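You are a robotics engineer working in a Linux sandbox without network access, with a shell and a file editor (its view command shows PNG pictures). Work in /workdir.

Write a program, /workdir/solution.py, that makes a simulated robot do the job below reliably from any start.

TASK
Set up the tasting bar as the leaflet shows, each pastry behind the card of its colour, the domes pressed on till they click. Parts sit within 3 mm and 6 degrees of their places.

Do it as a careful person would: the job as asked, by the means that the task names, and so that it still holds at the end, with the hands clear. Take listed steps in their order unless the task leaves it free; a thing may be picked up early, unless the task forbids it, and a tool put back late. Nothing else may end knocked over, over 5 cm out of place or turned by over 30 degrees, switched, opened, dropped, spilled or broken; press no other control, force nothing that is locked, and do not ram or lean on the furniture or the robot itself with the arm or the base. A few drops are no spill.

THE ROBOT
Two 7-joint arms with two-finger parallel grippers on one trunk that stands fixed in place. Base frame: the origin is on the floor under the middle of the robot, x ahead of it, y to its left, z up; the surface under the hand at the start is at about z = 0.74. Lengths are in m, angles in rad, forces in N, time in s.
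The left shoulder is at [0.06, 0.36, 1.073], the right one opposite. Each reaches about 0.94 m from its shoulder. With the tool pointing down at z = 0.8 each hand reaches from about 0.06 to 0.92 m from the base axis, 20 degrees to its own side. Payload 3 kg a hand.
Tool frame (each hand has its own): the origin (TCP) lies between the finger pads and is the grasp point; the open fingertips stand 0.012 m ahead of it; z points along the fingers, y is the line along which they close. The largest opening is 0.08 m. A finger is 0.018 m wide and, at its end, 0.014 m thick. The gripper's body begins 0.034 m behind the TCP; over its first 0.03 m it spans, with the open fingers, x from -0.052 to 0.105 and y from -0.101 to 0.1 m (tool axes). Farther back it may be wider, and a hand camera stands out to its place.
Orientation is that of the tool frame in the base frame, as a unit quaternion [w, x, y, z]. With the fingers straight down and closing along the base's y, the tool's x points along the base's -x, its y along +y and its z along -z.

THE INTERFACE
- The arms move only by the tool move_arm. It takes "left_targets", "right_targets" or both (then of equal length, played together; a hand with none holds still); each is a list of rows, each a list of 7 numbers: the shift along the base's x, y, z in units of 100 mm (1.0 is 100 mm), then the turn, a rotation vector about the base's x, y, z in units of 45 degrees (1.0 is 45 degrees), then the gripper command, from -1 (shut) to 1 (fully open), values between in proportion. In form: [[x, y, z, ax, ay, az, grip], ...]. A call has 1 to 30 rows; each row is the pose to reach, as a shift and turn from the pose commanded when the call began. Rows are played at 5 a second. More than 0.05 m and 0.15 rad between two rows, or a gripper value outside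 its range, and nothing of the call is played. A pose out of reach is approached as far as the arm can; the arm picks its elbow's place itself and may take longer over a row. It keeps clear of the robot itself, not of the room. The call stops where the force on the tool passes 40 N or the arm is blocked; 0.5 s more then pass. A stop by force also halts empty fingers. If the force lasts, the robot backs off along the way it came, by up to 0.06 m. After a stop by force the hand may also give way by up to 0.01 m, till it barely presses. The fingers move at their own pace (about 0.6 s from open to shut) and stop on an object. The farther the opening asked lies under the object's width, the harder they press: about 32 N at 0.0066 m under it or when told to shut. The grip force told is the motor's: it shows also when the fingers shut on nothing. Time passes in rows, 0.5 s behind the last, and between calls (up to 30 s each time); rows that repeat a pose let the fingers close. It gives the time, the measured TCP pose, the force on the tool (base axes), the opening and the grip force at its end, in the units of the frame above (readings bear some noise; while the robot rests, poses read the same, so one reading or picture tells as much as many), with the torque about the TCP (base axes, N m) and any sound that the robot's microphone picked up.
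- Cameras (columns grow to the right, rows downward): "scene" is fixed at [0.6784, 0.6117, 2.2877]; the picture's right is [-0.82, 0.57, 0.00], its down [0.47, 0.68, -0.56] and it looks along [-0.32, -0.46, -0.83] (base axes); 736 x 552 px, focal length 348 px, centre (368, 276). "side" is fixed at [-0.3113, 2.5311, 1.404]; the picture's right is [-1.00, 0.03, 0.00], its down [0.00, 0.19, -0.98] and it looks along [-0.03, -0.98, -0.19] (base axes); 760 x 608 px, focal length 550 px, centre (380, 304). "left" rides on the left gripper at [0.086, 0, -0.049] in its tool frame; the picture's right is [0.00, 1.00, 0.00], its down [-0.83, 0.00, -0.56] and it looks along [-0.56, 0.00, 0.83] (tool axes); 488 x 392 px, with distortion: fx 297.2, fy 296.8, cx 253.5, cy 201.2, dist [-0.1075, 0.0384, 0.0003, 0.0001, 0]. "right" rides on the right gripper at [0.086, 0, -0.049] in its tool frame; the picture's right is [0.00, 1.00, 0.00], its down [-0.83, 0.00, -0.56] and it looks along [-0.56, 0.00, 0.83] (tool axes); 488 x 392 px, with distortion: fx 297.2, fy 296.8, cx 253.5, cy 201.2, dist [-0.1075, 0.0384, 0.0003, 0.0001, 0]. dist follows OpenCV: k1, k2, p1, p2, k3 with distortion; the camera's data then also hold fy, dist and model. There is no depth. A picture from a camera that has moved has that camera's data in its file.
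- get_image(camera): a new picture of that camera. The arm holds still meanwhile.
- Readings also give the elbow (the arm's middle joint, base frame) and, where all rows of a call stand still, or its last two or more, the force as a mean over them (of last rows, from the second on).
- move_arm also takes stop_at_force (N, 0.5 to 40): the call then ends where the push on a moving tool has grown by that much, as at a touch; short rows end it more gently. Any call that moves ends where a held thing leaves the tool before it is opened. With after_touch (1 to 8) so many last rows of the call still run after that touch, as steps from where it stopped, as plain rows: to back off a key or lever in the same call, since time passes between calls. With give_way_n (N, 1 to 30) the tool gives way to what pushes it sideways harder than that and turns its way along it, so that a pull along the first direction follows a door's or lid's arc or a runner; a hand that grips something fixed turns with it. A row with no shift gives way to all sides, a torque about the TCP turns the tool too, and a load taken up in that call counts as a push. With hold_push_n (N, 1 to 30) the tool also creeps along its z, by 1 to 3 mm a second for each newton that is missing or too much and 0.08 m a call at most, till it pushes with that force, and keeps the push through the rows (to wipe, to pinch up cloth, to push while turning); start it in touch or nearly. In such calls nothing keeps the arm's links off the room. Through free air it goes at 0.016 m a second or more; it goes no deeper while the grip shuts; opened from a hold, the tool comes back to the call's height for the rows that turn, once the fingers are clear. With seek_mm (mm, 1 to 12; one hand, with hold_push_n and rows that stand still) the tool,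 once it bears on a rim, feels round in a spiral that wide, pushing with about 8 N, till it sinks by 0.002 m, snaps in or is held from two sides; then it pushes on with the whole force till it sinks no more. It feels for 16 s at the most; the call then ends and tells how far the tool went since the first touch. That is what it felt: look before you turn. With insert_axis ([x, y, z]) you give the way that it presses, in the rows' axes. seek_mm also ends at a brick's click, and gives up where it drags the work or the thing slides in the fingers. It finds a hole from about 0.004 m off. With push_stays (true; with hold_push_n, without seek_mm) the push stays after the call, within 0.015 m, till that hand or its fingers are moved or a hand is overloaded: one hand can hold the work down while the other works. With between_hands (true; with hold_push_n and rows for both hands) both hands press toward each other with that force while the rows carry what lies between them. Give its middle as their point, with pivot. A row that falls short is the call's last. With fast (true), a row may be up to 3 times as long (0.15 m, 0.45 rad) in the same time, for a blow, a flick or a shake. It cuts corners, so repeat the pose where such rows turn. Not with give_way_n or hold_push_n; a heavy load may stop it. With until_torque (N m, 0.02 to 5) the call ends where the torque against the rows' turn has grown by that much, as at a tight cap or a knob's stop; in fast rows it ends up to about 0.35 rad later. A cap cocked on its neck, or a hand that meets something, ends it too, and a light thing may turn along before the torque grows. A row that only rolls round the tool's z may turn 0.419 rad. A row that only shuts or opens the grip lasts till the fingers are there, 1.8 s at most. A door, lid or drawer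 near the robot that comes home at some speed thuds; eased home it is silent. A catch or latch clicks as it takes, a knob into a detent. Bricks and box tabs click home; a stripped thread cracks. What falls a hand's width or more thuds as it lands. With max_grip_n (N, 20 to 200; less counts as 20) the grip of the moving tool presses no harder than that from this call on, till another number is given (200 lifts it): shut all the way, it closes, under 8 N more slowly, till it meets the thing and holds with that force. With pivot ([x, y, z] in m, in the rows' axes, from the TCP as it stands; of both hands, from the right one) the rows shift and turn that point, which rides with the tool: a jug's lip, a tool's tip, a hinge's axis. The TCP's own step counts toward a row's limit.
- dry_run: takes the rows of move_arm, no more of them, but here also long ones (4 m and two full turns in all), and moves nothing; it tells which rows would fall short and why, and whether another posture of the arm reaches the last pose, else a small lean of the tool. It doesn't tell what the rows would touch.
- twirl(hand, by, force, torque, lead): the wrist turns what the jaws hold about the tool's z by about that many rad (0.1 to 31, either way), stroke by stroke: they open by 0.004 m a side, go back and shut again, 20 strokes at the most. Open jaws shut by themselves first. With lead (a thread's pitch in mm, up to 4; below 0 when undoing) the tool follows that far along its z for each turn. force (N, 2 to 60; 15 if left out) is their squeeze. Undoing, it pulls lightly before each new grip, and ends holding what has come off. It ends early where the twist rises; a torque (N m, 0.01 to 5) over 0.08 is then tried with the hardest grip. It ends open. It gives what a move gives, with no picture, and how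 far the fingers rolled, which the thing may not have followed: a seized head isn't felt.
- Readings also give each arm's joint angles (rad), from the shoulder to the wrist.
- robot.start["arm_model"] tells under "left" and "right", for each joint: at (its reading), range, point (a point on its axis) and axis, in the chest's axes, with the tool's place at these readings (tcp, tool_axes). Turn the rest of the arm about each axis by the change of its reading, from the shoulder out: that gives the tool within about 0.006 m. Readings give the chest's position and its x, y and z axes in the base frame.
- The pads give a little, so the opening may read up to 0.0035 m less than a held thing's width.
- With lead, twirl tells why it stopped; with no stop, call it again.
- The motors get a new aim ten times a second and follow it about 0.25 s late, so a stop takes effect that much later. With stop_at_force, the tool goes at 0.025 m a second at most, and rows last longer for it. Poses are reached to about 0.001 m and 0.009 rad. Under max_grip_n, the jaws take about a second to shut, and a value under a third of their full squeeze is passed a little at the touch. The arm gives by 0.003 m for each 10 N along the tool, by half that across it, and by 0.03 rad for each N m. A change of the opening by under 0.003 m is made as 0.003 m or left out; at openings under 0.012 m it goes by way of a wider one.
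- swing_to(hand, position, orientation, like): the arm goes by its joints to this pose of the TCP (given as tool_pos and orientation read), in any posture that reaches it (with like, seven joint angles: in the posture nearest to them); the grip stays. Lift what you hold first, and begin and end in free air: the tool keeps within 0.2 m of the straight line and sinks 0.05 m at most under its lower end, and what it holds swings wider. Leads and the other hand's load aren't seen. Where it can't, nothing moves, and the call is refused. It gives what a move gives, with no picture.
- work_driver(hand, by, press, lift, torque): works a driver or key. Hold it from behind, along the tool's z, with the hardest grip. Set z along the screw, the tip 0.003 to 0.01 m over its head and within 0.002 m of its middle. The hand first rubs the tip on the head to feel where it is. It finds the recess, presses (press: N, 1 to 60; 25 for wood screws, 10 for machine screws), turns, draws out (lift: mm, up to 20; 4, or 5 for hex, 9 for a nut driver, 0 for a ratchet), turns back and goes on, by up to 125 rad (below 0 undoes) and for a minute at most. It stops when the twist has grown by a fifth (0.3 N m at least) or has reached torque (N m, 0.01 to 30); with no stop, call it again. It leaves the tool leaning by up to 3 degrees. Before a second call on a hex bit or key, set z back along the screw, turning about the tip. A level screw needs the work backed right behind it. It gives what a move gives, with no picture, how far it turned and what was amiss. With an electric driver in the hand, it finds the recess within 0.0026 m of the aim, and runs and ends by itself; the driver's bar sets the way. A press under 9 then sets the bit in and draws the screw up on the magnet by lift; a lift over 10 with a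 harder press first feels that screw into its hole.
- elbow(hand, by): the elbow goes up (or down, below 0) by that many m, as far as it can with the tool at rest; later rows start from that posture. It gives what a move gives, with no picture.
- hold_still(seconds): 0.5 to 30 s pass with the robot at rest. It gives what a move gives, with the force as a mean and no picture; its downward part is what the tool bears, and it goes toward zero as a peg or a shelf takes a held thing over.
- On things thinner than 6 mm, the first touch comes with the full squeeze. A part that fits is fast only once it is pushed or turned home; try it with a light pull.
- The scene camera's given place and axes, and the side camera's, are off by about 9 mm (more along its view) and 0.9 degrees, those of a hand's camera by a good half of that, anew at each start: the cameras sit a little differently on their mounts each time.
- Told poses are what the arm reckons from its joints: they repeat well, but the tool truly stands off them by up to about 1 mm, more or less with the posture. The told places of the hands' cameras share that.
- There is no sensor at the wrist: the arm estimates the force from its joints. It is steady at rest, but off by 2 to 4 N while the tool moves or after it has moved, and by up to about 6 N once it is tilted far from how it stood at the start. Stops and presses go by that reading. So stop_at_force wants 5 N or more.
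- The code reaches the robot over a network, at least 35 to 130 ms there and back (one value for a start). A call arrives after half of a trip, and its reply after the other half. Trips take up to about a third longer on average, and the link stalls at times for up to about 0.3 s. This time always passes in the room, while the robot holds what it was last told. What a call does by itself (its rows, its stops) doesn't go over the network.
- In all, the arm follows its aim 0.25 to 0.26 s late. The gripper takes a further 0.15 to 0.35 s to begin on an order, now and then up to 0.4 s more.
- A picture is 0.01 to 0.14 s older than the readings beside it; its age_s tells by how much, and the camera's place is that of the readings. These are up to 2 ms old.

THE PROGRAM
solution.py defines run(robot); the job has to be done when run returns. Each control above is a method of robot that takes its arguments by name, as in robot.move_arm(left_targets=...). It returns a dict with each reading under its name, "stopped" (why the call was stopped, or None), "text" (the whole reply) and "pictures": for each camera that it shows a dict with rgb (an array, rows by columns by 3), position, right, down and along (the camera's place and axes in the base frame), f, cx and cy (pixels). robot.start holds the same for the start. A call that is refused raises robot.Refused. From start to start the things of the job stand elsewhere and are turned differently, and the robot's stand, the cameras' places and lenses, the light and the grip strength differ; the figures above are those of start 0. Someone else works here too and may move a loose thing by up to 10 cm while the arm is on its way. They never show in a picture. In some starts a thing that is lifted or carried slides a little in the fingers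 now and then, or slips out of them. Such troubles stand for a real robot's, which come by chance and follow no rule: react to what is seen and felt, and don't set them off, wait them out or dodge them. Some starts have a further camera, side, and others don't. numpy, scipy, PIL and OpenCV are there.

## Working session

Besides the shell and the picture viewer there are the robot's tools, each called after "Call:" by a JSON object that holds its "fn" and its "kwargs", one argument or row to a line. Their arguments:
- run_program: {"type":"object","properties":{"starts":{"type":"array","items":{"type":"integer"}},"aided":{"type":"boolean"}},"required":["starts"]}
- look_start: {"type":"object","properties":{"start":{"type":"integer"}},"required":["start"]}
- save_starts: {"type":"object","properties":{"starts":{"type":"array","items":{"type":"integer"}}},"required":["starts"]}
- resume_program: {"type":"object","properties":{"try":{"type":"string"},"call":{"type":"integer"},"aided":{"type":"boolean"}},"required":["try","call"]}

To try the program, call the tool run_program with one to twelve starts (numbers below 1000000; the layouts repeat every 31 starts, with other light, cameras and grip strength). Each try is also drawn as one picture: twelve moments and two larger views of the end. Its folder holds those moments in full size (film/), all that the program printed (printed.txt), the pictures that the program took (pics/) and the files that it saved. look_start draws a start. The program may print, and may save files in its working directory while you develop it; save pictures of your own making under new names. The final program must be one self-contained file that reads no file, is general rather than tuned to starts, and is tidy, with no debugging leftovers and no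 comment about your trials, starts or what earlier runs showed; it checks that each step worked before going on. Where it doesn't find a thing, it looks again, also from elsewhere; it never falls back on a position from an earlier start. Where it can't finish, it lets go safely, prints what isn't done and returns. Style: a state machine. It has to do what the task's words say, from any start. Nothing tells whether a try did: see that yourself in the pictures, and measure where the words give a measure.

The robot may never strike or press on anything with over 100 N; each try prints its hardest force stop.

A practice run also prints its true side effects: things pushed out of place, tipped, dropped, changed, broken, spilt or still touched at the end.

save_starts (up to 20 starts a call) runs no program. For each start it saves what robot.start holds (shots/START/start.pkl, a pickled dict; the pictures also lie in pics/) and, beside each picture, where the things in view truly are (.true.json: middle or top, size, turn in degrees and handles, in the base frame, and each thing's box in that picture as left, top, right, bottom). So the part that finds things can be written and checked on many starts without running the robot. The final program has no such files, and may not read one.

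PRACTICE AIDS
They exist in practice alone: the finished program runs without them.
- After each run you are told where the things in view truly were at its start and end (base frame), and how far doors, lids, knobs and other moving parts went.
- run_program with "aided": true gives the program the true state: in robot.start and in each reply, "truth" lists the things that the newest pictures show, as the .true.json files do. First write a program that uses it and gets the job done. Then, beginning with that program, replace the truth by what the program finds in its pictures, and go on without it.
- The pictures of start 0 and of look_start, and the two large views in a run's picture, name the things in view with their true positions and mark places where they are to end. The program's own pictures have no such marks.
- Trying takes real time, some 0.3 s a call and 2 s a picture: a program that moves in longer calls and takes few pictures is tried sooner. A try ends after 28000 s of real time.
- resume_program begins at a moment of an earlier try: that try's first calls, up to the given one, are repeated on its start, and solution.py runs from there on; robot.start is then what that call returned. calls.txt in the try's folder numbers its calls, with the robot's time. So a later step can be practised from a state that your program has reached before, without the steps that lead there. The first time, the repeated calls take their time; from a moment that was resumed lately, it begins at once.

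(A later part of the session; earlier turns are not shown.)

```bash
cd /workdir; cat dev/src/22_leaflet* dev/src/25_looks*
```

```text
# ---------------------------------------------------------------- the leaflet on its stand

LEAFLET_HALF, LEAFLET_LENGTH, LEAFLET_LEAN = 0.21, 0.303, 30 * DEG
OFF_WHITE = np.array([0.3, -0.3, -1.0])


def is_paper(view):
    return (view.red < -0.035) & (view.red > -0.17) & (view.yellow < -0.02) & (view.yellow > -0.2) & (view.light > -0.25)


def on_leaflet(across, up):
    """Points of the sheet in its own frame: x to the right as it is read, y to the back."""
    return corners(across, up, [0]) @ turn((math.pi / 2 - LEAFLET_LEAN, 0, 0)).T + 0.004 * UP


def leaflet_outline(eye):
    a, b, c, d = on_leaflet((-LEAFLET_HALF, LEAFLET_HALF), (0, 0.2))
    return np.vstack([edge_line(a, c, unit(a - b), 60, OFF_WHITE), edge_line(a, b, (-1, 0, 0), 30, OFF_WHITE),
                      edge_line(c, d, (1, 0, 0), 30, OFF_WHITE)])


def find_leaflet(views):
    """The frame of the middle of the leaflet's lower edge, or None if no leaflet faces the robot."""
    across, up = np.linspace(-0.2, 0.2, 9), np.linspace(0.006, 0.12, 4)
    inner = on_leaflet(across, up)
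    outer = np.vstack([on_leaflet(across, [-0.012]), on_leaflet((-0.222, 0.222), up)])
    xs, ys = np.arange(0.7, 1.2, 0.008), np.arange(-0.8, 0.8, 0.008)
    grid = np.meshgrid(xs, ys, indexing='ij')
    maps = {z: level_map(views, is_paper, grid, TABLE_Z + z) for z in np.unique(np.r_[inner[:, 2], outer[:, 2]])}

    def evidence(points, yaw):
        return np.mean([np.roll(maps[z], (-round(x / 0.008), -round(y / 0.008)), (0, 1))
                        for (x, y), z in zip((points @ turn(yaw * UP).T)[:, :2], points[:, 2])], axis=0)

    yaws = np.arange(-114, -65, 3) * DEG
    scores = np.array([evidence(inner, yaw) - evidence(outer, yaw) for yaw in yaws])
    k, i, j = np.unravel_index(np.argmax(scores), scores.shape)
    if scores[k, i, j] < 0.5:
        return None
    coarse = upright((xs[i], ys[j], TABLE_Z), yaws[k])
    return fit_body(views, leaflet_outline, coarse, (0.02, 0.02, 0, 0, 0, 0.1), (12, 6, 3)).frame


# ---------------------------------------------------------------- the loose parts
# Tints are (log red/green, log green/blue, log lightness) against the table top.

PASTRY_TINTS = {'green': (-0.35, 0.35, -0.29), 'yellow': (0.05, 0.51, 0.0),
                'purple': (0.18, -0.58, -0.24), 'brown': (0.18, 0.07, -0.68)}
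GLAZE_TINT = (0.22, 0.34, -0.27)
OFF_TEAL = np.array([1.0, -0.6, -0.4])
OFF_CARD = {'green': (1, -0.8, 0), 'yellow': (-0.3, -0.3, 1), 'purple': (0, 1, -0.8), 'brown': LIGHTER}
FLAVOUR_TESTS = {
    'green': lambda view: (view.red < -0.17) & (view.yellow > 0.15),
    'yellow': lambda view: (view.yellow > 0.42) & (np.abs(view.red - 0.04) < 0.12),
    'purple': lambda view: (view.yellow < -0.22) & (view.red > 0.0),
    'brown': lambda view: (view.red > 0.08) & (np.abs(view.yellow - 0.06) < 0.1) & (view.light < -0.45)}


def tint_colour(tint):
    log = np.array([tint[0], 0.0, -tint[1]])
    return np.exp(log - log.mean() + tint[2])


def is_white(view):
    return (view.red < -0.035) & (view.yellow < -0.03) & (view.red > -0.2) & (view.light > -0.6)


def is_teal(view):
    return (view.red < -0.25) & (view.yellow < 0.08)


def is_black(view):
    return (view.light < -0.68) & (view.red < 0.07)


def is_brass(view):
    return (view.yellow > 0.25) & (view.red > -0.08) & (view.red < 0.15) & (view.light < -0.15)


def is_glaze(view):
    return (view.red > 0.13) & (view.yellow > 0.2) & (view.yellow < 0.5)


def is_dark_spot(view):
    return (view.light < cv2.blur(view.light, (31, 31)) - 0.15) & (view.red > 0.0) & (np.abs(view.yellow - 0.12) < 0.18)


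def is_wood(view):
    return (view.red > -0.05) & (view.yellow > -0.06) & (view.light > -1.0)


# A grip: the opening to come with, the width that is held, the height of the fingertips over the part's lowest
# point, the tool's yaw to the part, the grasp point's shift from the middle along the tool's x, and a cost.
Grip = namedtuple('Grip', 'opening width tips yaw shift cost', defaults=(0.0, 0.0, 0.0))

# A rest is a way to stand or lie on a level: the turn away from upright, and the grips that take the part from there.
Rest = namedtuple('Rest', 'turn grips')
UPRIGHT, TOP_AHEAD, FACE_UP, UPSIDE_DOWN = (0, 0, 0), (0, math.pi / 2, 0), (math.pi / 2, 0, 0), (0, math.pi, 0)
SKIM = 0.0012           # fingertips just over the level


class Part:
    """A loose part of the bar. Its frame stands in the middle of its underside."""
    name = ''
    half, radius, height = (0.0, 0.0), 0.0, 0.0
    stands_at = 0.0         # its underside over the table where it is laid out
    seated_at = 0.0         # its underside over the table in its place on the board
    sunk = 0.0              # how deep it sits in that place
    drop = 0.0              # how far over that place it has to be let go
    yaw_step = 0.0          # of the search; 0 for round parts
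    rests = ()              # upright first; each of the others is a step farther from it
    probes = ()             # shifts along its x at which other edges may be taken for its ends
    play = 0.0              # how far off its place it may seem when it is in
    grip_force = 200.0
    is_soft = False         # a soft part is held between fingers that only just touch it
    flip_cost = 0.0         # of setting it down with its back to the front

    def __init__(self, flavour=None):
        self.flavour = flavour
        self.frame = None   # None while it isn't known where it is
        self.seat = None    # its place on the board, once it is there
        self.offset = None  # from the middle of that place, as last seen
        self.is_askew = False   # it has to be stood up on the table before it can be gripped well

    def __str__(self):
        return f'{self.flavour} {self.name}' if self.flavour else self.name

    def solids(self, frame):
        return [Solid(frame, self.half, self.radius, 0.0, self.height)]

    def middle(self, frame):
        return frame((0, 0, self.height / 2))

    def extent(self, rest):
        """Half its size along the level's axes when it rests like this."""
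        return np.abs(turn(rest.turn)) @ (*np.add(self.half, self.radius), self.height / 2)

    def resting(self, rest):
        """Its frame when it rests like this with its middle over the origin."""
        return Frame(self.extent(rest)[2] * UP, turn(rest.turn)) @ Frame(-self.height / 2 * UP)

    def rest_at(self, frame):
        """The rest that is most like this frame."""
        def upward(axes):
            x, y, z = axes[2]
            return np.array([abs(x), abs(y), z] if self.yaw_step else [math.hypot(x, y), z])

        return max(self.rests, key=lambda rest: upward(turn(rest.turn)) @ upward(frame.axes))

    def like(self, frame, other):
        """Of the frames in which the part looks the same as in this one, the one turned most like the other."""
        if self.yaw_step:
            return like(frame, other)
        x, y, _ = other.axes[:, 0] @ frame.axes
        return frame.moved((0, 0, 0, 0, 0, math.atan2(y, x)))

    def patches(self):
        raise NotImplementedError

    def outline(self, eye):
        raise NotImplementedError

    def held_outline(self, eye):
        return self.outline(eye)

    def sunk_outline(self, eye):
        """What shows of the outline where the part sits in a well, a slot or a holder."""
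        outline = self.outline(eye)
        return outline[outline[:, 2] > self.sunk]


class Cup(Part):
    name, radius, height, seated_at, sunk = 'cup', 0.026, 0.02, 0.022, 0.008
    rests, grip_force = [Rest(UPRIGHT, [Grip(0.068, 0.051, 0.011)])], 20.0
    BODY = revolved([(0.0238, 0), (0.0258, 0.003), (0.0258, 0.02)])

    def patches(self):
        return [Patch(is_white, 0.02, (0, 0), 0.026, 0.01)]

    def outline(self, eye):
        return self.rim_outline(eye) if unit(eye)[2] > 0.93 else silhouette(self.BODY, eye, 80, OFF_WHITE)

    @staticmethod
    def rim_outline(eye):
        return np.vstack([edge_ring((0, 0, 0.0197), 0.026, 48, OFF_WHITE), edge_ring((0, 0, 0.0197), 0.0233, 48, -OFF_WHITE)])


class Pastry(Part):
    name, radius, height, stands_at, seated_at, sunk = 'pastry', 0.0195, 0.0244, 0.004, 0.027, 0.015
    drop, play, grip_force, is_soft = 0.006, 0.003, 20.0, True
    rests = [Rest(UPRIGHT, [Grip(0.056, 0.0365, 0.011), Grip(0.046, 0.0365, 0.011, cost=1.0)])]
    CENTRING = Rest(UPRIGHT, [Grip(0.052, 0.0382, 0.0165)])     # over the rim of its cup
    BODY = revolved([(0.0165, 0), (0.0191, 0.0042), (0.0191, 0.0202), (0.0143, 0.0244)])

    def patches(self):
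        dough = FLAVOUR_TESTS[self.flavour]
        return [Patch(is_glaze, 0.024, (0, 0), 0.008, 0.008),
                Patch(lambda view: dough(view) | is_glaze(view), 0.022, (0, 0), 0.019, 0.008),
                Patch(lambda view: ~dough(view), 0.024, (0, 0), 0.009, 0.008)]

    def outline(self, eye, stretch=(1.0, 1.0, 1.0)):
        dough = tint_colour(PASTRY_TINTS[self.flavour])
        glaze = edge_ring((0, 0, self.height), 0.009, 50, unit(dough - tint_colour(GLAZE_TINT)))
        glaze[:, :3] *= stretch
        return np.vstack([glaze, silhouette(self.BODY * stretch, eye, 50, unit(dough.mean() - dough))])

    def held_outline(self, eye):
        return self.outline(eye, (1.0, 0.94, 1.03))


class Dome(Part):
    name, radius, height, seated_at, sunk = 'dome', 0.0295, 0.04, 0.038, 0.005
    rests = [Rest(UPRIGHT, [Grip(0.04, 0.0145, 0.029)])]
    KNOB = revolved([(0.0074, 0.03), (0.0074, 0.039), (0.0065, 0.04)])

    def solids(self, frame):
        return [Solid(frame, self.half, self.radius, 0.0, 0.025), Solid(frame, self.half, 0.0075, 0.025, self.height)]

    def patches(self):
        return [Patch(is_teal, 0.035, (0, 0), 0.008, 0.008)]

    def outline(self, eye):
        knob = silhouette(self.KNOB, eye, 60, OFF_TEAL)
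        return knob[(knob[:, 2] > 0.0301) | (knob[:, 3:5] @ unit(eye[:2]) < 0.3 * np.linalg.norm(knob[:, 3:5], axis=1))]


class Card(Part):
    name, half, height, stands_at, seated_at, sunk = 'card', (0.025, 0.0015), 0.036, 0.01, 0.018, 0.012
    yaw_step, play, grip_force, flip_cost = 10 * DEG, 0.003, 20.0, 20.0
    rests = [Rest(UPRIGHT, [Grip(0.064, 0.05, 0.0155, 90 * DEG)])]
    SHEET = corners((-0.025, 0.025), (-0.0015, 0.0015), (0, 0.036))
    LETTERING = (0.018, 0.033)      # it comes so near to the sides that it would be taken for them

    def patches(self):
        test = is_dark_spot if self.flavour == 'brown' else FLAVOUR_TESTS[self.flavour]
        return [Patch(test, 0.032, (0.023, 0), 0.003, 0.012)]

    def outline(self, eye):
        outline = silhouette(self.SHEET, eye, 120, np.array(OFF_CARD[self.flavour]))
        return outline[(outline[:, 2] < self.LETTERING[0]) | (outline[:, 2] > self.LETTERING[1])]


class Pot(Part):
    name, radius, height, seated_at, sunk = 'toothpick pot', 0.017, 0.066, 0.016, 0.014
    rests = [Rest(UPRIGHT, [Grip(0.056, 0.033, 0.031)]), Rest(TOP_AHEAD, [Grip(0.056, 0.033, SKIM, shift=-0.005)])]
    BODY = revolved([(0.0153, 0), (0.0168, 0.002), (0.0168, 0.046)])

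    def patches(self):
        return [Patch(is_brass, z, (0, 0), 0.016, 0.01) for z in (0.018, 0.034)]

    def outline(self, eye, redder=0.0):
        return silhouette(self.BODY, eye, 80, np.array([redder, -1.0 - redder, 1.0]))

    def held_outline(self, eye):
        outline = self.outline(eye, 0.6)
        return outline[outline[:, 2] < 0.0455]

    def sunk_outline(self, eye):
        outline = self.outline(eye, 1.2)
        return outline[outline[:, 2] > self.sunk]


class Rod(Part):
    name, radius, height, stands_at, seated_at, sunk = 'rod', 0.008, 0.131, 0.008, 0.014, 0.016
    rests = [Rest(UPRIGHT, [Grip(0.04, 0.015, 0.093)]), Rest(TOP_AHEAD, [Grip(0.036, 0.015, SKIM, shift=-0.035)])]
    SHAFT = revolved([(0.0077, 0.017), (0.0077, 0.1185)])
    PINS = revolved([(0.003, 0), (0.004, 0.001), (0.004, 0.017)]), revolved([(0.004, 0.1185), (0.004, 0.13), (0.003, 0.131)])

    def solids(self, frame):
        return [Solid(frame, self.half, 0.004, 0.0, self.height), Solid(frame, self.half, self.radius, 0.017, 0.119)]

    def patches(self):
        return [Patch(is_black, z, (0, 0), 0.007, 0.008) for z in (0.03, 0.065, 0.1)]

    def outline(self, eye):
        return silhouette(self.SHAFT, eye, 120, LIGHTER)

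    def held_outline(self, eye):
        shaft, pin = silhouette(self.SHAFT, eye, 240, LIGHTER), silhouette(self.PINS[0], eye, 50, LIGHTER)
        return np.vstack([shaft[(shaft[:, 2] < 0.03) & (np.abs(shaft[:, 5]) < 0.4)], pin[pin[:, 2] < 0.01]])


class Sign(Part):
    name, half, height, seated_at, sunk, yaw_step = 'sign', (0.12, 0.009), 0.045, 0.133, 0.012, 4 * DEG
    rests = [Rest(UPRIGHT, [Grip(opening, 0.018, tips, shift=shift, cost=cost + 20 * shift)
                            for opening, tips, cost in ((0.04, 0.025, 0.0), (0.028, 0.029, 2.0), (0.026, 0.033, 9.0))
                            for shift in (0.046, 0.055, 0.064, 0.073)]),
             Rest(TOP_AHEAD, [Grip(0.04, 0.018, 0.208, math.pi, -0.006)]),
             Rest(FACE_UP, [Grip(0.064, 0.045, SKIM, yaw, shift, cost) for yaw in (0, math.pi)
                            for shift, cost in ((-0.095, 0.0), (0.0, 3.0))]),
             Rest(UPSIDE_DOWN, [Grip(0.04, 0.018, 0.018, yaw, -0.102) for yaw in (0, math.pi)])]
    probes = (-0.006, -0.004, -0.002, 0.002, 0.004, 0.006)
    BLOCK = corners((-0.12, 0.12), (-0.009, 0.009), (0, 0.045))

    def patches(self):
        return [Patch(is_teal, 0.04, (0.12, 0.009), 0, 0.015)]

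    def outline(self, eye):
        brinks = [edge_line((x, -0.007, self.height), (x, 0.007, self.height), unit((x, 0, 0)), 12, OFF_TEAL)
                  for x in (-0.12, 0.12) if eye[0] / x > 1 and eye[2] > 2 * self.height]
        return np.vstack([silhouette(self.BLOCK, eye, 240, OFF_TEAL), *brinks])

    def sunk_outline(self, eye):
        return self.outline(eye)


class Seat:
    """A place on the board, and the places that have to be filled before it."""
    cost = 0.0

    def __init__(self, kind, x, y, flavour=None, needs=()):
        self.kind, self.flavour, self.needs = kind, flavour, needs
        self.frame = upright((x, y, kind.seated_at))
        self.depth = kind.sunk - kind.drop      # how far the part is brought in before it is let go

    def __str__(self):
        return str(self.kind(self.flavour))

    def takes(self, part):
        return isinstance(part, self.kind) and part.flavour == self.flavour

    def release_frame(self, board):
        return board @ self.frame @ Frame(self.kind.drop * UP)


class Spot:
    """A place off the board where a part can be set down for a while."""

    def __init__(self, frame, depth=0.0, cost=0.0):
        self.frame, self.depth, self.cost = frame, depth, cost

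    def release_frame(self, board):
        return self.frame


def list_seats():
    """The places in the order of the leaflet's steps."""
    cups = [Seat(Cup, x, WELL_Y) for x in WELL_X]
    pastries = [Seat(Pastry, x, WELL_Y, flavour, [cup]) for x, flavour, cup in zip(WELL_X, FLAVOURS, cups)]
    domes = [Seat(Dome, x, WELL_Y, needs=[pastry]) for x, pastry in zip(WELL_X, pastries)]
    cards = [Seat(Card, x, SLOT_Y, flavour) for x, flavour in zip(WELL_X, FLAVOURS)]
    rods = [Seat(Rod, x, HOLE_Y) for x in HOLE_X]
    return cups + pastries + domes + cards + [Seat(Pot, POT_WELL_X, WELL_Y)] + rods + [Seat(Sign, 0.0, HOLE_Y, needs=rods)]
```

```bash
cd /workdir; cat dev/src/30_scene* dev/src/35_reach*
```

```text
# ---------------------------------------------------------------- where everything is

Holder = namedtuple('Holder', 'kind margin half_width height')
HOLDERS = (Holder(Pastry, 0.045, 0.036, 0.009), Holder(Card, 0.045, 0.016, 0.023), Holder(Rod, 0.022, 0.018, 0.025))
LEAST_MERIT, SURE_SHARE = 0.3, 0.7
SEAT_TOLERANCE = 0.004
LEVEL = 5 * DEG         # a part that leans more than this is not standing


class Scene:
    """What is known about the things on the table."""

    def __init__(self):
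        self.board = self.leaflet = None
        self.holders = {}
        self.seats = list_seats()
        self.parts = ([Sign(), Pot()] + [Cup() for _ in WELL_X] + [Pastry(flavour) for flavour in FLAVOURS]
                      + [Dome() for _ in WELL_X] + [Rod() for _ in HOLE_X] + [Card(flavour) for flavour in FLAVOURS])
        self.trodden = []       # places where things have stood, which are surely on the table
        self.mistaken = []      # (part, place) where a closer look did not find it

    # ---- the board

    def move_board(self, frame):
        self.board = frame
        for part in self.parts:
            if part.seat:
                self.put(part, part.seat, part.offset)

    def put(self, part, seat, offset):
        part.seat, part.frame, part.offset = seat, self.board @ seat.frame, offset

    def is_filled(self, seat):
        return any(part.seat is seat for part in self.parts)

    def is_covered(self, seat):
        return any(seat in part.seat.needs for part in self.parts if part.seat)

    def open_seats(self):
        return [seat for seat in self.seats if not self.is_filled(seat) and all(map(self.is_filled, seat.needs))]

    def on_board(self, place):
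        return bool(np.all(np.abs(self.board.local(place)[:2]) < BOARD_HALF))

    def measure_board(self, view, board, seat, load):
        """Fits the board to one view, most exactly at this seat; the load's solids hide a part of it."""
        view = view.without([*load, *self.part_solids()])
        return fit_body([view], board_outline, board, (0.002, 0.002, 0, 0, 0, 0.004), about=board @ seat.frame)

    def centre_on_cup(self, view, board, seat):
        """The board shifted so that this seat lies in the middle of its cup, which has some play in its well."""
        nominal = upright(board((*seat.frame.origin[:2], Cup.seated_at)))
        fit = fit_body([view], Cup.rim_outline, nominal, (0.001, 0.001, 0, 0, 0, 0), (6, 3, 2))
        shift = fit.frame.origin - nominal.origin
        return Frame(shift) @ board if fit.share > 0.45 and fit.count > 25 and np.linalg.norm(shift) < 0.0025 else board

    def find_in_seat(self, view, board, part, seat):
        """The fit of a part in its seat, and how far it is off the middle; for a pastry, off the middle of its cup."""
        fit = self.measure(part, [view], board @ seat.frame)
        if isinstance(part, Pastry):
            board = self.centre_on_cup(view.without(part.solids(fit.frame)), board, seat)
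        return fit, fit.frame.origin - board(seat.frame.origin)

    def find_board_again(self, views):
        views = [view.without(self.part_solids()) for view in views]
        guesses = [self.board] + [like(found, self.board) for found in [spot_board(views)] if found]
        fits = [fit_body(views, board_outline, guess, (0.01, 0.01, 0, 0, 0, 0.05), (6, 3, 2)) for guess in guesses]
        self.move_board(max(fits, key=lambda fit: fit.count).frame)

    # ---- what is in the way

    def furniture(self):
        """The board, the leaflet with its stand, and the tray, rack and stand that the parts are laid out in."""
        solids = list(self.holders.values())
        if self.board:
            solids.append(Solid(self.board, BOARD_HALF, 0.0, 0.0, BOARD_TOP))
        if self.leaflet:
            sheet = self.leaflet.moved((0, 0, 0.004, -LEAFLET_LEAN, 0, 0)).moved((0, 0.05, 0, 0, 0, 0))
            solids.append(Solid(sheet, (LEAFLET_HALF, 0.05), 0.002, 0.0, LEAFLET_LENGTH))
        return solids

    def part_solids(self, but=None):
        return [solid for part in self.parts if part.frame and part is not but for solid in part.solids(part.frame)]

    def solids(self, but=None):
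        return self.furniture() + self.part_solids(but)

    def lacking(self, parts):
        """The scene as it would be without these parts."""
        scene = copy.copy(self)
        scene.parts = [part for part in self.parts if part not in parts]
        return scene

    def note_holders(self):
        """Infers each holder from the parts that stand in it."""
        for holder in HOLDERS:
            places = [part.frame.origin for part in self.parts if isinstance(part, holder.kind) and part.frame
                      and abs(part.frame.origin[2] - TABLE_Z - part.stands_at) < 0.001]
            old = self.holders.get(holder)
            if len(places) > 1 and (old is None or old.distance(np.array(places)).max() > 0):
                a, b = max(itertools.combinations(places, 2), key=lambda pair: apart(*pair))
                frame = upright((*(a + b)[:2] / 2, TABLE_Z), math.atan2(b[1] - a[1], b[0] - a[0]))
                self.holders[holder] = Solid(frame, (apart(a, b) / 2 + holder.margin, holder.half_width), 0.0, 0.0, holder.height)

    def fallback_spots(self, part):
        """Where the part can be put back: where it stands now, or on the table."""
        home = [] if part.is_askew or self.on_board(part.frame.origin) else [Spot(part.frame, part.sunk * is_sunk(part.frame))]
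        return home + self.free_spots(part, part.rest_at(part.frame), 3)

    def free_spots(self, part, rest, count=8):
        """Spots for this rest on the table, among the places where things have stood, as far from all else as can be."""
        hull = cv2.convexHull(np.array(self.trodden, np.float32)[:, :2].copy())
        grid = np.array([p for p in corners(np.arange(*WORK_X, 0.02), np.arange(*WORK_Y, 0.02), [TABLE_Z])
                         if cv2.pointPolygonTest(hull, (p[0], p[1]), False) > 0 and apart(p, (0, 0)) < 0.75])
        room = np.min([solid.distance(grid + 0.008 * UP) for solid in self.solids()], axis=0) - max(part.extent(rest)[:2])
        yaws = [180, 135, 225] + [90] * (rest.turn == UPRIGHT) if part.yaw_step or rest.turn != UPRIGHT else [0]
        spots = []
        while len(spots) < count * len(yaws) and room.max() > 0.035:
            best, cost = grid[np.argmax(room)], 100 * max(0.0, 0.13 - room.max())
            spots += [Spot(upright(best, yaw * DEG) @ part.resting(rest), cost=cost) for yaw in yaws]
            room[np.linalg.norm(grid - best, axis=1) < 0.07] = 0.0
        return spots

    # ---- finding parts

    def clear_of(self, view, part, frame):
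        """The view without what is hidden by other parts that stand between the camera and this frame."""
        distance = np.linalg.norm(frame((0, 0, part.height)) - view.place)
        return view.without([solid for other in self.parts if other is not part and other.frame and not isinstance(other, Dome)
                             and np.linalg.norm(other.frame((0, 0, other.height)) - view.place) < distance - 0.01
                             for solid in other.solids(other.frame)])

    def measure(self, part, views, frame, reaches=(8, 4, 2), may_turn=True, rise=0.0, lean=0.0):
        """Fits a part near this frame to the nearest views that show it, with this slack in height and lean."""
        line = frame(corners(np.array([0, -0.7, 0.7]) * part.half[0], [0], [0.6 * part.height]))
        near = sorted((view for view in views if view.inside(view.project(line)).any()),
                      key=lambda view: np.linalg.norm(view.place - line[0]))
        near = [self.clear_of(view, part, frame) for view in near[:4]]
        if not near:
            return Fit(frame, 0.0, 0)
        slack = (0.01, 0.01, rise, lean, lean, may_turn * (10 * DEG if frame.tilt > 45 * DEG else part.yaw_step))
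        shape = part.sunk_outline if is_sunk(frame) else part.outline
        fit = fit_body(near, shape, frame, slack, reaches, Frame(part.middle(frame)))
        starts = [fit.frame @ Frame((shift, 0, 0)) for shift in part.probes if fit.share > LEAST_MERIT]
        return max([fit] + [fit_body(near, shape, start, slack, (3, 2), Frame(part.middle(start))) for start in starts],
                   key=lambda fit: fit.count)

    def could_stand(self, part, frame):
        """Whether the part could be at this frame: on the board or beside it, and clear of the other known things."""
        if self.on_board(frame.origin) != (frame.origin[2] > TABLE_Z + 0.012):
            return False
        below = {seat for own in self.seats if own.takes(part) for need in own.needs for seat in (need, *need.needs)}
        others = self.lacking([other for other in self.parts if other.seat in below]).part_solids(but=part)
        if self.leaflet:
            others.append(Solid(self.leaflet.moved((0, 0.2, 0, 0, 0, 0)), (LEAFLET_HALF, 0.2), 0.0, 0.0, 1.0))
        return all(solid.distance(frame((0, 0, part.height / 2))) > 0.6 * part.radius + 0.002 for solid in others)

    def candidates(self, part, views, level, window=None):
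        """Where such parts may stand on this level: (merit, frame), best first."""
        found = []
        for score, frame in spot(views, part.patches(), level, window, 0.002, part.yaw_step, 0.15, 8):
            if self.could_stand(part, frame):
                fit = self.measure(part, views, frame)
                doubts = sum(str(other) == str(part) and apart(place, frame.origin) < 0.02 for other, place in self.mistaken)
                trust = 1.0 if window else on_table(views, frame) * 0.7 ** doubts
                if fit.count > 12:
                    found.append((fit.share * math.sqrt(score) * trust, like(fit.frame, FACING_ROBOT)))
        return sorted(found, key=lambda entry: -entry[0])

    def find_near(self, part, views, frame, reach):
        """The frame of the part if it stands within reach of this frame and on its level, else None."""
        fit = self.measure(part, views, frame)
        if fit.share > SURE_SHARE and fit.count > 25 and apart(fit.frame.origin, frame.origin) < 0.005:
            return fit.frame
        found = self.candidates(part, views, frame.origin[2], (frame.origin, reach + part.radius + max(part.half) + 0.02))
        found = [(merit / (1 + apart(at.origin, frame.origin) / 0.05), at) for merit, at in found
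                 if merit > LEAST_MERIT and apart(at.origin, frame.origin) < reach]
        return like(max(found, key=lambda entry: entry[0])[1], frame) if found else None

    def review(self, views):
        """Measures the known parts again and forgets those that are not there any more."""
        for part in self.parts:
            if part.seat and not self.is_covered(part.seat):
                fit = self.measure(part, views, part.frame, (4, 2))
                if fit.share < 0.25 or apart(fit.frame.origin, part.frame.origin) > 2 * SEAT_TOLERANCE:
                    part.seat = part.frame = None
            elif part.frame and not part.seat:
                part.frame = self.find_near(part, views, part.frame, 0.015)

    def find_missing(self, views, everywhere):
        """Looks for every part whose place isn't known: where such parts are laid out, or on every level."""
        for _, group in itertools.groupby([part for part in self.parts if not part.frame], key=str):
            group = list(group)
            first = group[0]
            heights = {first.stands_at: 1.0}
            if everywhere:
                heights = {0.0: 0.9, BOARD_TOP: 0.9, first.seated_at + first.sunk * isinstance(first, Dome): 0.9} | heights
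            found = sorted(((merit * weight, frame) for height, weight in heights.items()
                            for merit, frame in self.candidates(first, views, TABLE_Z + height)), key=lambda entry: -entry[0])
            for merit, frame in found:
                if group and merit > LEAST_MERIT and self.could_stand(group[0], frame):
                    self.note_found(group.pop(0), frame)
        self.note_holders()

    def note_found(self, part, frame):
        part.frame, part.is_askew = frame, frame.tilt > LEVEL or is_sunk(frame) and self.on_board(frame.origin)
        self.trodden.append(frame.origin)
        for seat in self.open_seats():
            offset = frame.origin - self.board(seat.frame.origin)
            if seat.takes(part) and frame.tilt < LEVEL and abs(offset[2]) < 0.002 and apart(offset, (0, 0)) < SEAT_TOLERANCE + part.play:
                self.put(part, seat, offset)


FACING_ROBOT = upright((0, 0, 0), -90 * DEG)


def is_sunk(frame):
    """Whether a part at this frame stands in a holder or in the board rather than on a level."""
    height = frame.origin[2] - TABLE_Z
    return frame.tilt < LEVEL and height > 0.006 and abs(height - BOARD_TOP) > 0.001


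def on_table(views, frame):
    """From 0 to 1: how surely this place is seen from several sides with wood, not the floor, round it."""
    ring = frame(edge_ring((0, 0, 0), 0.06, 24, LIGHTER)[:, :3])
    votes = [sample(is_wood(view).astype(np.float32), pixels)[view.sees(pixels)]
             for view in views for pixels in [view.project(ring)]]
    sides = sum(len(vote) > 12 for vote in votes)
    return min(1.0, np.concatenate(votes).mean() / 0.65) * (1.0 if sides > 1 else 0.8) if sides else 0.0


def measure_held(view, part, held, least_share):
    """Fits a part in the fingers; it may have slid up or down since it was last seen at `held`.

    A flat part may also lean or be turned a little; that is believed if more than the least share fits.
    """
    def fit(down):
        slack = (0.0003 if down else 0.0007, 0.0003, 0.0015 if down else 0.0, 0, DEG + 0.2 * part.yaw_step, 0.1 * part.yaw_step)
        return fit_body([view], part.held_outline, Frame(-down * UP) @ before, slack, (4, 2) if down else (7, 4, 2), about=level)

    before, level = view.tool @ held, upright(view.tool.origin, tool_pose(view.tool, 0.0)[3])
    stayed = fit(0.0)
    slid = max((fit(0.003 * steps) for steps in (-2, -1, 1, 2, 3, 4, 5, 6, 7, 8)), key=lambda fit: fit.share)
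    if slid.share > max(0.6, stayed.share + 0.2) and slid.count > 20:
        return slid._replace(frame=Frame((slid.frame.origin - before.origin) * UP) @ before)
    return stayed if part.yaw_step and stayed.share > least_share else stayed._replace(frame=before)


# ---------------------------------------------------------------- reach and clearance

FINGERTIP, FINGER_HALF = 0.0124, 0.009
UPPER_ARM, FOREARM, FOREARM_KINK = 0.3266, 0.3928, 12 * DEG
WRIST_BACK, WRIST_ASIDE, WRIST_RADIUS, WRIST_SWAY = 0.2104, 0.088, 0.056, 0.028


def balls(x, y, z, radius):
    """Balls (x, y, z, radius) that fill the shell of a box."""
    lines = [np.linspace(low + radius, high - radius, max(1, math.ceil((high - low - 2 * radius) / (1.7 * radius)) + 1))
             if high - low > 2 * radius else np.array([(low + high) / 2]) for low, high in (x, y, z)]
    centres = corners(*lines)
    shell = np.any((centres == centres.min(axis=0)) | (centres == centres.max(axis=0)), axis=1)
    return np.c_[centres[shell], np.full(shell.sum(), radius)]


HAND = np.vstack([
    balls((-0.024, 0.024), (-0.106, 0.106), (-0.056, -0.031), 0.0125),
    balls((-0.034, 0.034), (-0.106, 0.106), (-0.12, -0.052), 0.034),
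    balls((-0.058, -0.028), (-0.019, 0.019), (-0.088, -0.039), 0.012),
    balls((0.069, 0.112), (-0.02, 0.02), (-0.088, -0.043), 0.011),
    balls((0.03, 0.09), (-0.02, 0.02), (-0.11, -0.07), 0.02),
    balls((-0.075, 0.075), (-0.075, 0.075), (-0.15, -0.1), 0.025),
    balls((-0.048, 0.048), (-0.048, 0.048), (-0.3, -0.12), 0.048)])


def fingers(opening):
    inner = opening / 2
    finger = np.vstack([balls((-FINGER_HALF, FINGER_HALF), (inner, inner + 0.014), (-0.006, FINGERTIP), 0.0035),
                        balls((-0.01, 0.01), (inner + 0.004, inner + 0.02), (-0.02, -0.004), 0.008),
                        balls((-0.011, 0.011), (inner + 0.006, inner + 0.028), (-0.04, -0.016), 0.011)])
    return np.vstack([finger, finger * [1, -1, 1, 1]])


def load_balls(part, held):
    """Balls round a part that sits at the frame `held` in the tool."""
    x, y = np.add(part.half, part.radius)
    shell = balls((-x, x), (-y, y), (0, part.height), 0.008)
    shell = shell[np.hypot(shell[:, 0], shell[:, 1]) < max(x, y) + (0.0 if part.radius else 1.0)]
    return np.c_[held(shell[:, :3]), shell[:, 3]]


def forearm_angle(length):
    """Between the forearm and the line from the wrist to the shoulder, which is this long."""
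    return np.arccos(np.clip((FOREARM ** 2 + length ** 2 - UPPER_ARM ** 2) / (2 * FOREARM * length), -1, 1)) + FOREARM_KINK


def wrists(arm, poses):
    """Where the wrist is at each pose if the elbow is up."""
    back = -tool_axes(poses)[:, :, 2]
    wrist = on_axis = poses[:, :3] + WRIST_BACK * back
    for _ in range(2):
        line = unit(arm.shoulder - wrist)
        angle = forearm_angle(np.linalg.norm(arm.shoulder - wrist, axis=1))[:, None]
        forearm = line * np.cos(angle) + unit(UP - line * line[:, 2:]) * np.sin(angle)
        wrist = on_axis + WRIST_ASIDE * unit(forearm - back * np.sum(forearm * back, axis=1)[:, None])
    return wrist


def ease(arm, poses):
    """How far each pose stays from the arm's limits: 1 or more is easy, 0 or less can't be held."""
    line = wrists(arm, poses) - arm.shoulder
    length, azimuth = np.linalg.norm(line, axis=1), np.arctan2(line[:, 1], line[:, 0])
    forearm_slope = forearm_angle(length) - np.arcsin(line[:, 2] / length)
    along = tool_axes(poses)[:, :, 2]
    tool_slope = np.arctan2(-along[:, 2], along[:, 0] * np.cos(azimuth) + along[:, 1] * np.sin(azimuth))
    roll = arm.side * (poses[:, 3] - azimuth)
    return np.min([(0.7165 - length) / 0.02, (length - 0.25) / 0.05, (tool_slope - forearm_slope - 5 * DEG) / (15 * DEG),
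                   (roll - arm.yaw_range[0] - 8 * DEG) / (15 * DEG), (arm.yaw_range[1] - 8 * DEG - roll) / (15 * DEG)], axis=0)


def clearance(poses, body, solids, arm=None):
    """The gap, up to 25 mm, between the balls of a body at each pose and the solids or the table.

    With an arm, its wrist and the near end of its forearm count too.
    """
    centres = poses[:, None, :3] + np.einsum('nij,kj->nki', tool_axes(poses), body[:, :3])
    radii = body[:, 3]
    if arm:
        wrist = wrists(arm, poses)[:, None]
        inward = unit(arm.shoulder - wrist)
        sway = np.cross(UP, inward) * np.array([-WRIST_SWAY, WRIST_SWAY])[:, None]
        centres = np.hstack([centres, wrist + sway, wrist + inward * np.array([0.07, 0.14])[:, None]])
        radii = np.r_[radii, [WRIST_RADIUS] * 4]
    radii = np.broadcast_to(radii, centres.shape[:2])
    bottoms = centres[..., 2] - radii
    gaps = np.minimum(bottoms - TABLE_Z, 0.025)
    span = (centres - radii[..., None]).min(axis=(0, 1)), (centres + radii[..., None]).max(axis=(0, 1))
    for solid in solids:
        low, high = solid.bounds[0] - 0.025, solid.bounds[1] + 0.025
        if np.any(low > span[1]) or np.any(high < span[0]):
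            continue
        near = ((bottoms < high[2]) & (centres[..., 0] + radii > low[0]) & (centres[..., 0] - radii < high[0])
                & (centres[..., 1] + radii > low[1]) & (centres[..., 1] - radii < high[1]))
        gaps[near] = np.minimum(gaps[near], solid.distance(centres[near]) - radii[near])
    return gaps.min(axis=1)


def find_route(arm, start, goal, solids, body):
    """Waypoints from start to goal: up, across at the lowest height that is clear, and down. None if there are none."""
    def pulled_in(pose, pitch_share):
        inward = unit((arm.shoulder - pose[:3]) * [1, 1, 0])
        distance = apart(pose, arm.shoulder)
        return np.r_[pose[:3] + (distance - np.clip(distance, 0.5, 0.66)) * inward, pose[3], pose[4:] * pitch_share]

    def is_clear(waypoints, margin):
        poses = np.array(spaced(waypoints, 0.015, 0.12))
        return ease(arm, poses).min() > least_ease and clearance(poses, body, solids, arm).min() > margin

    ends = np.array([start, goal])
    least_ease = min(0.0, ease(arm, ends).min() - 0.1)
    start_gap, goal_gap = np.minimum(clearance(ends, body, solids, arm) - 0.003, 0.002)
    for lift in (0.0, 0.015, 0.03, 0.05, 0.07, 0.09, 0.12, 0.15, 0.19, 0.24, 0.3):
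        a, b = (raised(end, max(0.0, ends[:, 2].min() + lift - end[2])) for end in ends)
        if not (is_clear([start, a], start_gap) and is_clear([b, goal], goal_gap)):
            break
        for way in ([a, b], [a, raised(b, a[2] - b[2]), b], [a, pulled_in(a, 1), pulled_in(b, 1), b],
                    [a, pulled_in(a, 0), pulled_in(b, 0), b]):
            if is_clear(way, 0.014):
                return way + [goal]
    return None
```

```bash
cd /workdir; cat dev/src/40_plan*
```

```text
# ---------------------------------------------------------------- choosing a hand and a grip

PITCHES = np.array([0, 10, -10, 20, -20, 28, 35, 42, 48, -42, -48]) * DEG
MOST_PITCH, MOST_ROLL = 56 * DEG, 25 * DEG
LOOK_HEIGHT = 0.06

Hold = namedtuple('Hold', 'cost grip frame')        # frame: the part in the tool's axes
Stance = namedtuple('Stance', 'cost pose flipped')
Plan = namedtuple('Plan', 'cost arm part seat hold pick place')


def holds(part, rest):
    """The ways to take the part from this rest: each grip with each pitch of the tool, the cheapest first."""
    found = []
    for grip, pitch in itertools.product(rest.grips, PITCHES):
        height = grip.tips + FINGERTIP * math.cos(pitch) + FINGER_HALF * abs(math.sin(pitch))
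        tool = tool_frame(pose_at(turn(grip.yaw * UP) @ (-grip.shift, 0, height), grip.yaw, pitch))
        found.append(Hold(grip.cost + abs(pitch) / (10 * DEG), grip, tool.inverse() @ part.resting(rest)))
    return sorted(found, key=lambda hold: hold.cost)


def stances(arm, part, held, frame, opening, solids):
    """The tool poses that have the held part at this frame, in any turn that looks alike, with a cost for tight ones."""
    spins = np.arange(0, 360, 180 if part.yaw_step else 10) * DEG
    axes = frame.axes @ Rotation.from_rotvec(np.outer(spins, UP)).as_matrix() @ held.axes.T
    points_down = (axes[:, 2, 2] < -math.cos(MOST_PITCH)) & (np.abs(axes[:, 2, 1]) < math.sin(MOST_ROLL))
    axes, spins = axes[points_down], spins[points_down]
    if not len(spins):
        return []
    poses = np.c_[frame.origin - axes @ held.origin, Rotation.from_matrix(axes @ TOOL_DOWN).as_euler('ZYX')]
    poses = np.vstack([poses + [0, 0, 0, turns * 2 * math.pi, 0, 0] for turns in (-1, 0, 1)])
    eases = np.minimum(ease(arm, poses), ease(arm, raised(poses, LOOK_HEIGHT)))
    poses, flipped, eases = poses[eases > 0], np.tile(spins > 0, 3)[eases > 0], eases[eases > 0]
    if not len(poses):
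        return []
    hand_gap = np.min([clearance(raised(poses, z), HAND, solids, arm) for z in (0.0, LOOK_HEIGHT)], axis=0)
    hand_gap = np.minimum(hand_gap, clearance(poses, HAND, part.solids(frame)) + 0.006)
    finger_gap = np.min([clearance(raised(poses, z), fingers(opening), solids) for z in (0.0, 0.015, 0.03)], axis=0)
    costs = (6 * np.clip(1 - hand_gap / 0.02, 0, 1) ** 2 + 6 * np.clip(1 - finger_gap / 0.008, 0, 1) ** 2
             + 3 * np.clip(1 - eases, 0, 1) ** 2 + np.abs(poses[:, 5]) / (5 * DEG))
    usable = (hand_gap > 0.001) & (finger_gap > 0.0008)
    return [Stance(*entry) for entry in zip(costs[usable], poses[usable], flipped[usable])]


def release_opening(grip):
    return grip.width + 0.009


def travel_cost(a, b):
    return 2 * apart(a, b) + 0.5 * abs(a[3] - b[3])


def make_plans(scene, arms, jobs, failed):
    """Yields ways to do one of the jobs, each a part and its seat; the cheapest first. The parts are alike and rest alike.

    Ways that resemble one of the failed plans cost more.
    """
    def setback(arm, part, pose):
        return 3 * sum(old.arm is arm and old.part is part and np.linalg.norm(old.pick[3:] - pose[3:]) < 25 * DEG for old in failed)

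    plans = []
    solids = {part: scene.solids(but=part) for part, _ in jobs}
    first = jobs[0][0]
    for hold in holds(first, first.rest_at(first.frame)):
        plans.sort(key=lambda plan: plan.cost)
        while plans and plans[0].cost < hold.cost + 1.5:
            yield plans.pop(0)
        for arm in arms:
            now, picks, places = arm.pose, {}, {}
            for part, seat in jobs:
                if part not in picks:
                    picks[part] = [pick._replace(cost=pick.cost + setback(arm, part, pick.pose)) for pick in
                                   stances(arm, part, hold.frame, part.frame, hold.grip.opening, solids[part])]
                if picks[part] and seat not in places:
                    places[seat] = stances(arm, part, hold.frame, seat.release_frame(scene.board),
                                           release_opening(hold.grip), solids[part])
                pairs = [Plan(hold.cost + seat.cost + pick.cost + place.cost + part.flip_cost * (pick.flipped != place.flipped)
                              + travel_cost(now, pick.pose) + travel_cost(pick.pose, place.pose),
                              arm, part, seat, hold, pick.pose, place.pose)
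                         for pick in picks[part] for place in places[seat]]
                plans += sorted(pairs, key=lambda plan: plan.cost)[:3]
    yield from sorted(plans, key=lambda plan: plan.cost)


def hand_body(opening, part=None, held=None):
    return np.vstack([HAND, fingers(opening)] + ([load_balls(part, held)] if held else []))


def has_routes(scene, plan):
    """Whether the hand finds a clear way to the part, and with it to its seat."""
    arm, part = plan.arm, plan.part
    return bool(find_route(arm, arm.pose, raised(plan.pick, LOOK_HEIGHT), scene.solids(), hand_body(plan.hold.grip.opening))
                and find_route(arm, raised(plan.pick, 0.03), raised(plan.place, LOOK_HEIGHT), scene.solids(but=part),
                               hand_body(plan.hold.grip.width, part, plan.hold.frame)))


def best_plan(scene, arms, jobs, failed):
    plans = itertools.islice(make_plans(scene, arms, jobs, failed), 40) if jobs else ()
    return next((plan for plan in plans if has_routes(scene, plan)), None)


def shifting_plan(scene, arms, parts, failed):
    """A plan that puts one of the parts on a free spot, and there as near to upright as one move can bring it."""
    for part in parts:
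        for rest in part.rests[:part.rests.index(part.rest_at(part.frame)) + 1]:
            plan = best_plan(scene, arms, [(part, spot) for spot in scene.free_spots(part, rest)], failed)
            if plan:
                return plan
    return None


def clearing_plan(scene, arms, jobs, movable, failed):
    """A plan that sets aside a part which is in the way of the jobs, or else brings a job's own part nearer."""
    wanted = [part for part, _ in jobs]
    near = sorted((part for part in movable if part not in wanted),
                  key=lambda part: min(apart(part.frame.origin, other.frame.origin) for other in wanted) - part.height)[:4]
    for size in (1, 2, 3):
        for group in itertools.combinations(near, size):
            plan = best_plan(scene.lacking(group), arms, jobs, failed) and shifting_plan(scene, arms, group, failed)
            if plan:
                return plan
    return shifting_plan(scene, arms, [part for part in movable if part in wanted], failed)


def centring_plan(scene, arms, part):
    """A plan to close the fingers on a pastry in its cup, along the way that it is off the middle."""
    plans = [Plan(hold.cost + stance.cost + travel_cost(arm.pose, stance.pose) + 30 * (tool_axes(stance.pose)[:, 0] @ unit(part.offset)) ** 2,
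                  arm, part, part.seat, hold, stance.pose, stance.pose)
             for hold in holds(part, part.CENTRING) for arm in arms
             for stance in stances(arm, part, hold.frame, part.frame, hold.grip.opening, scene.solids(but=part))]
    return min(plans, key=lambda plan: plan.cost, default=None)
```

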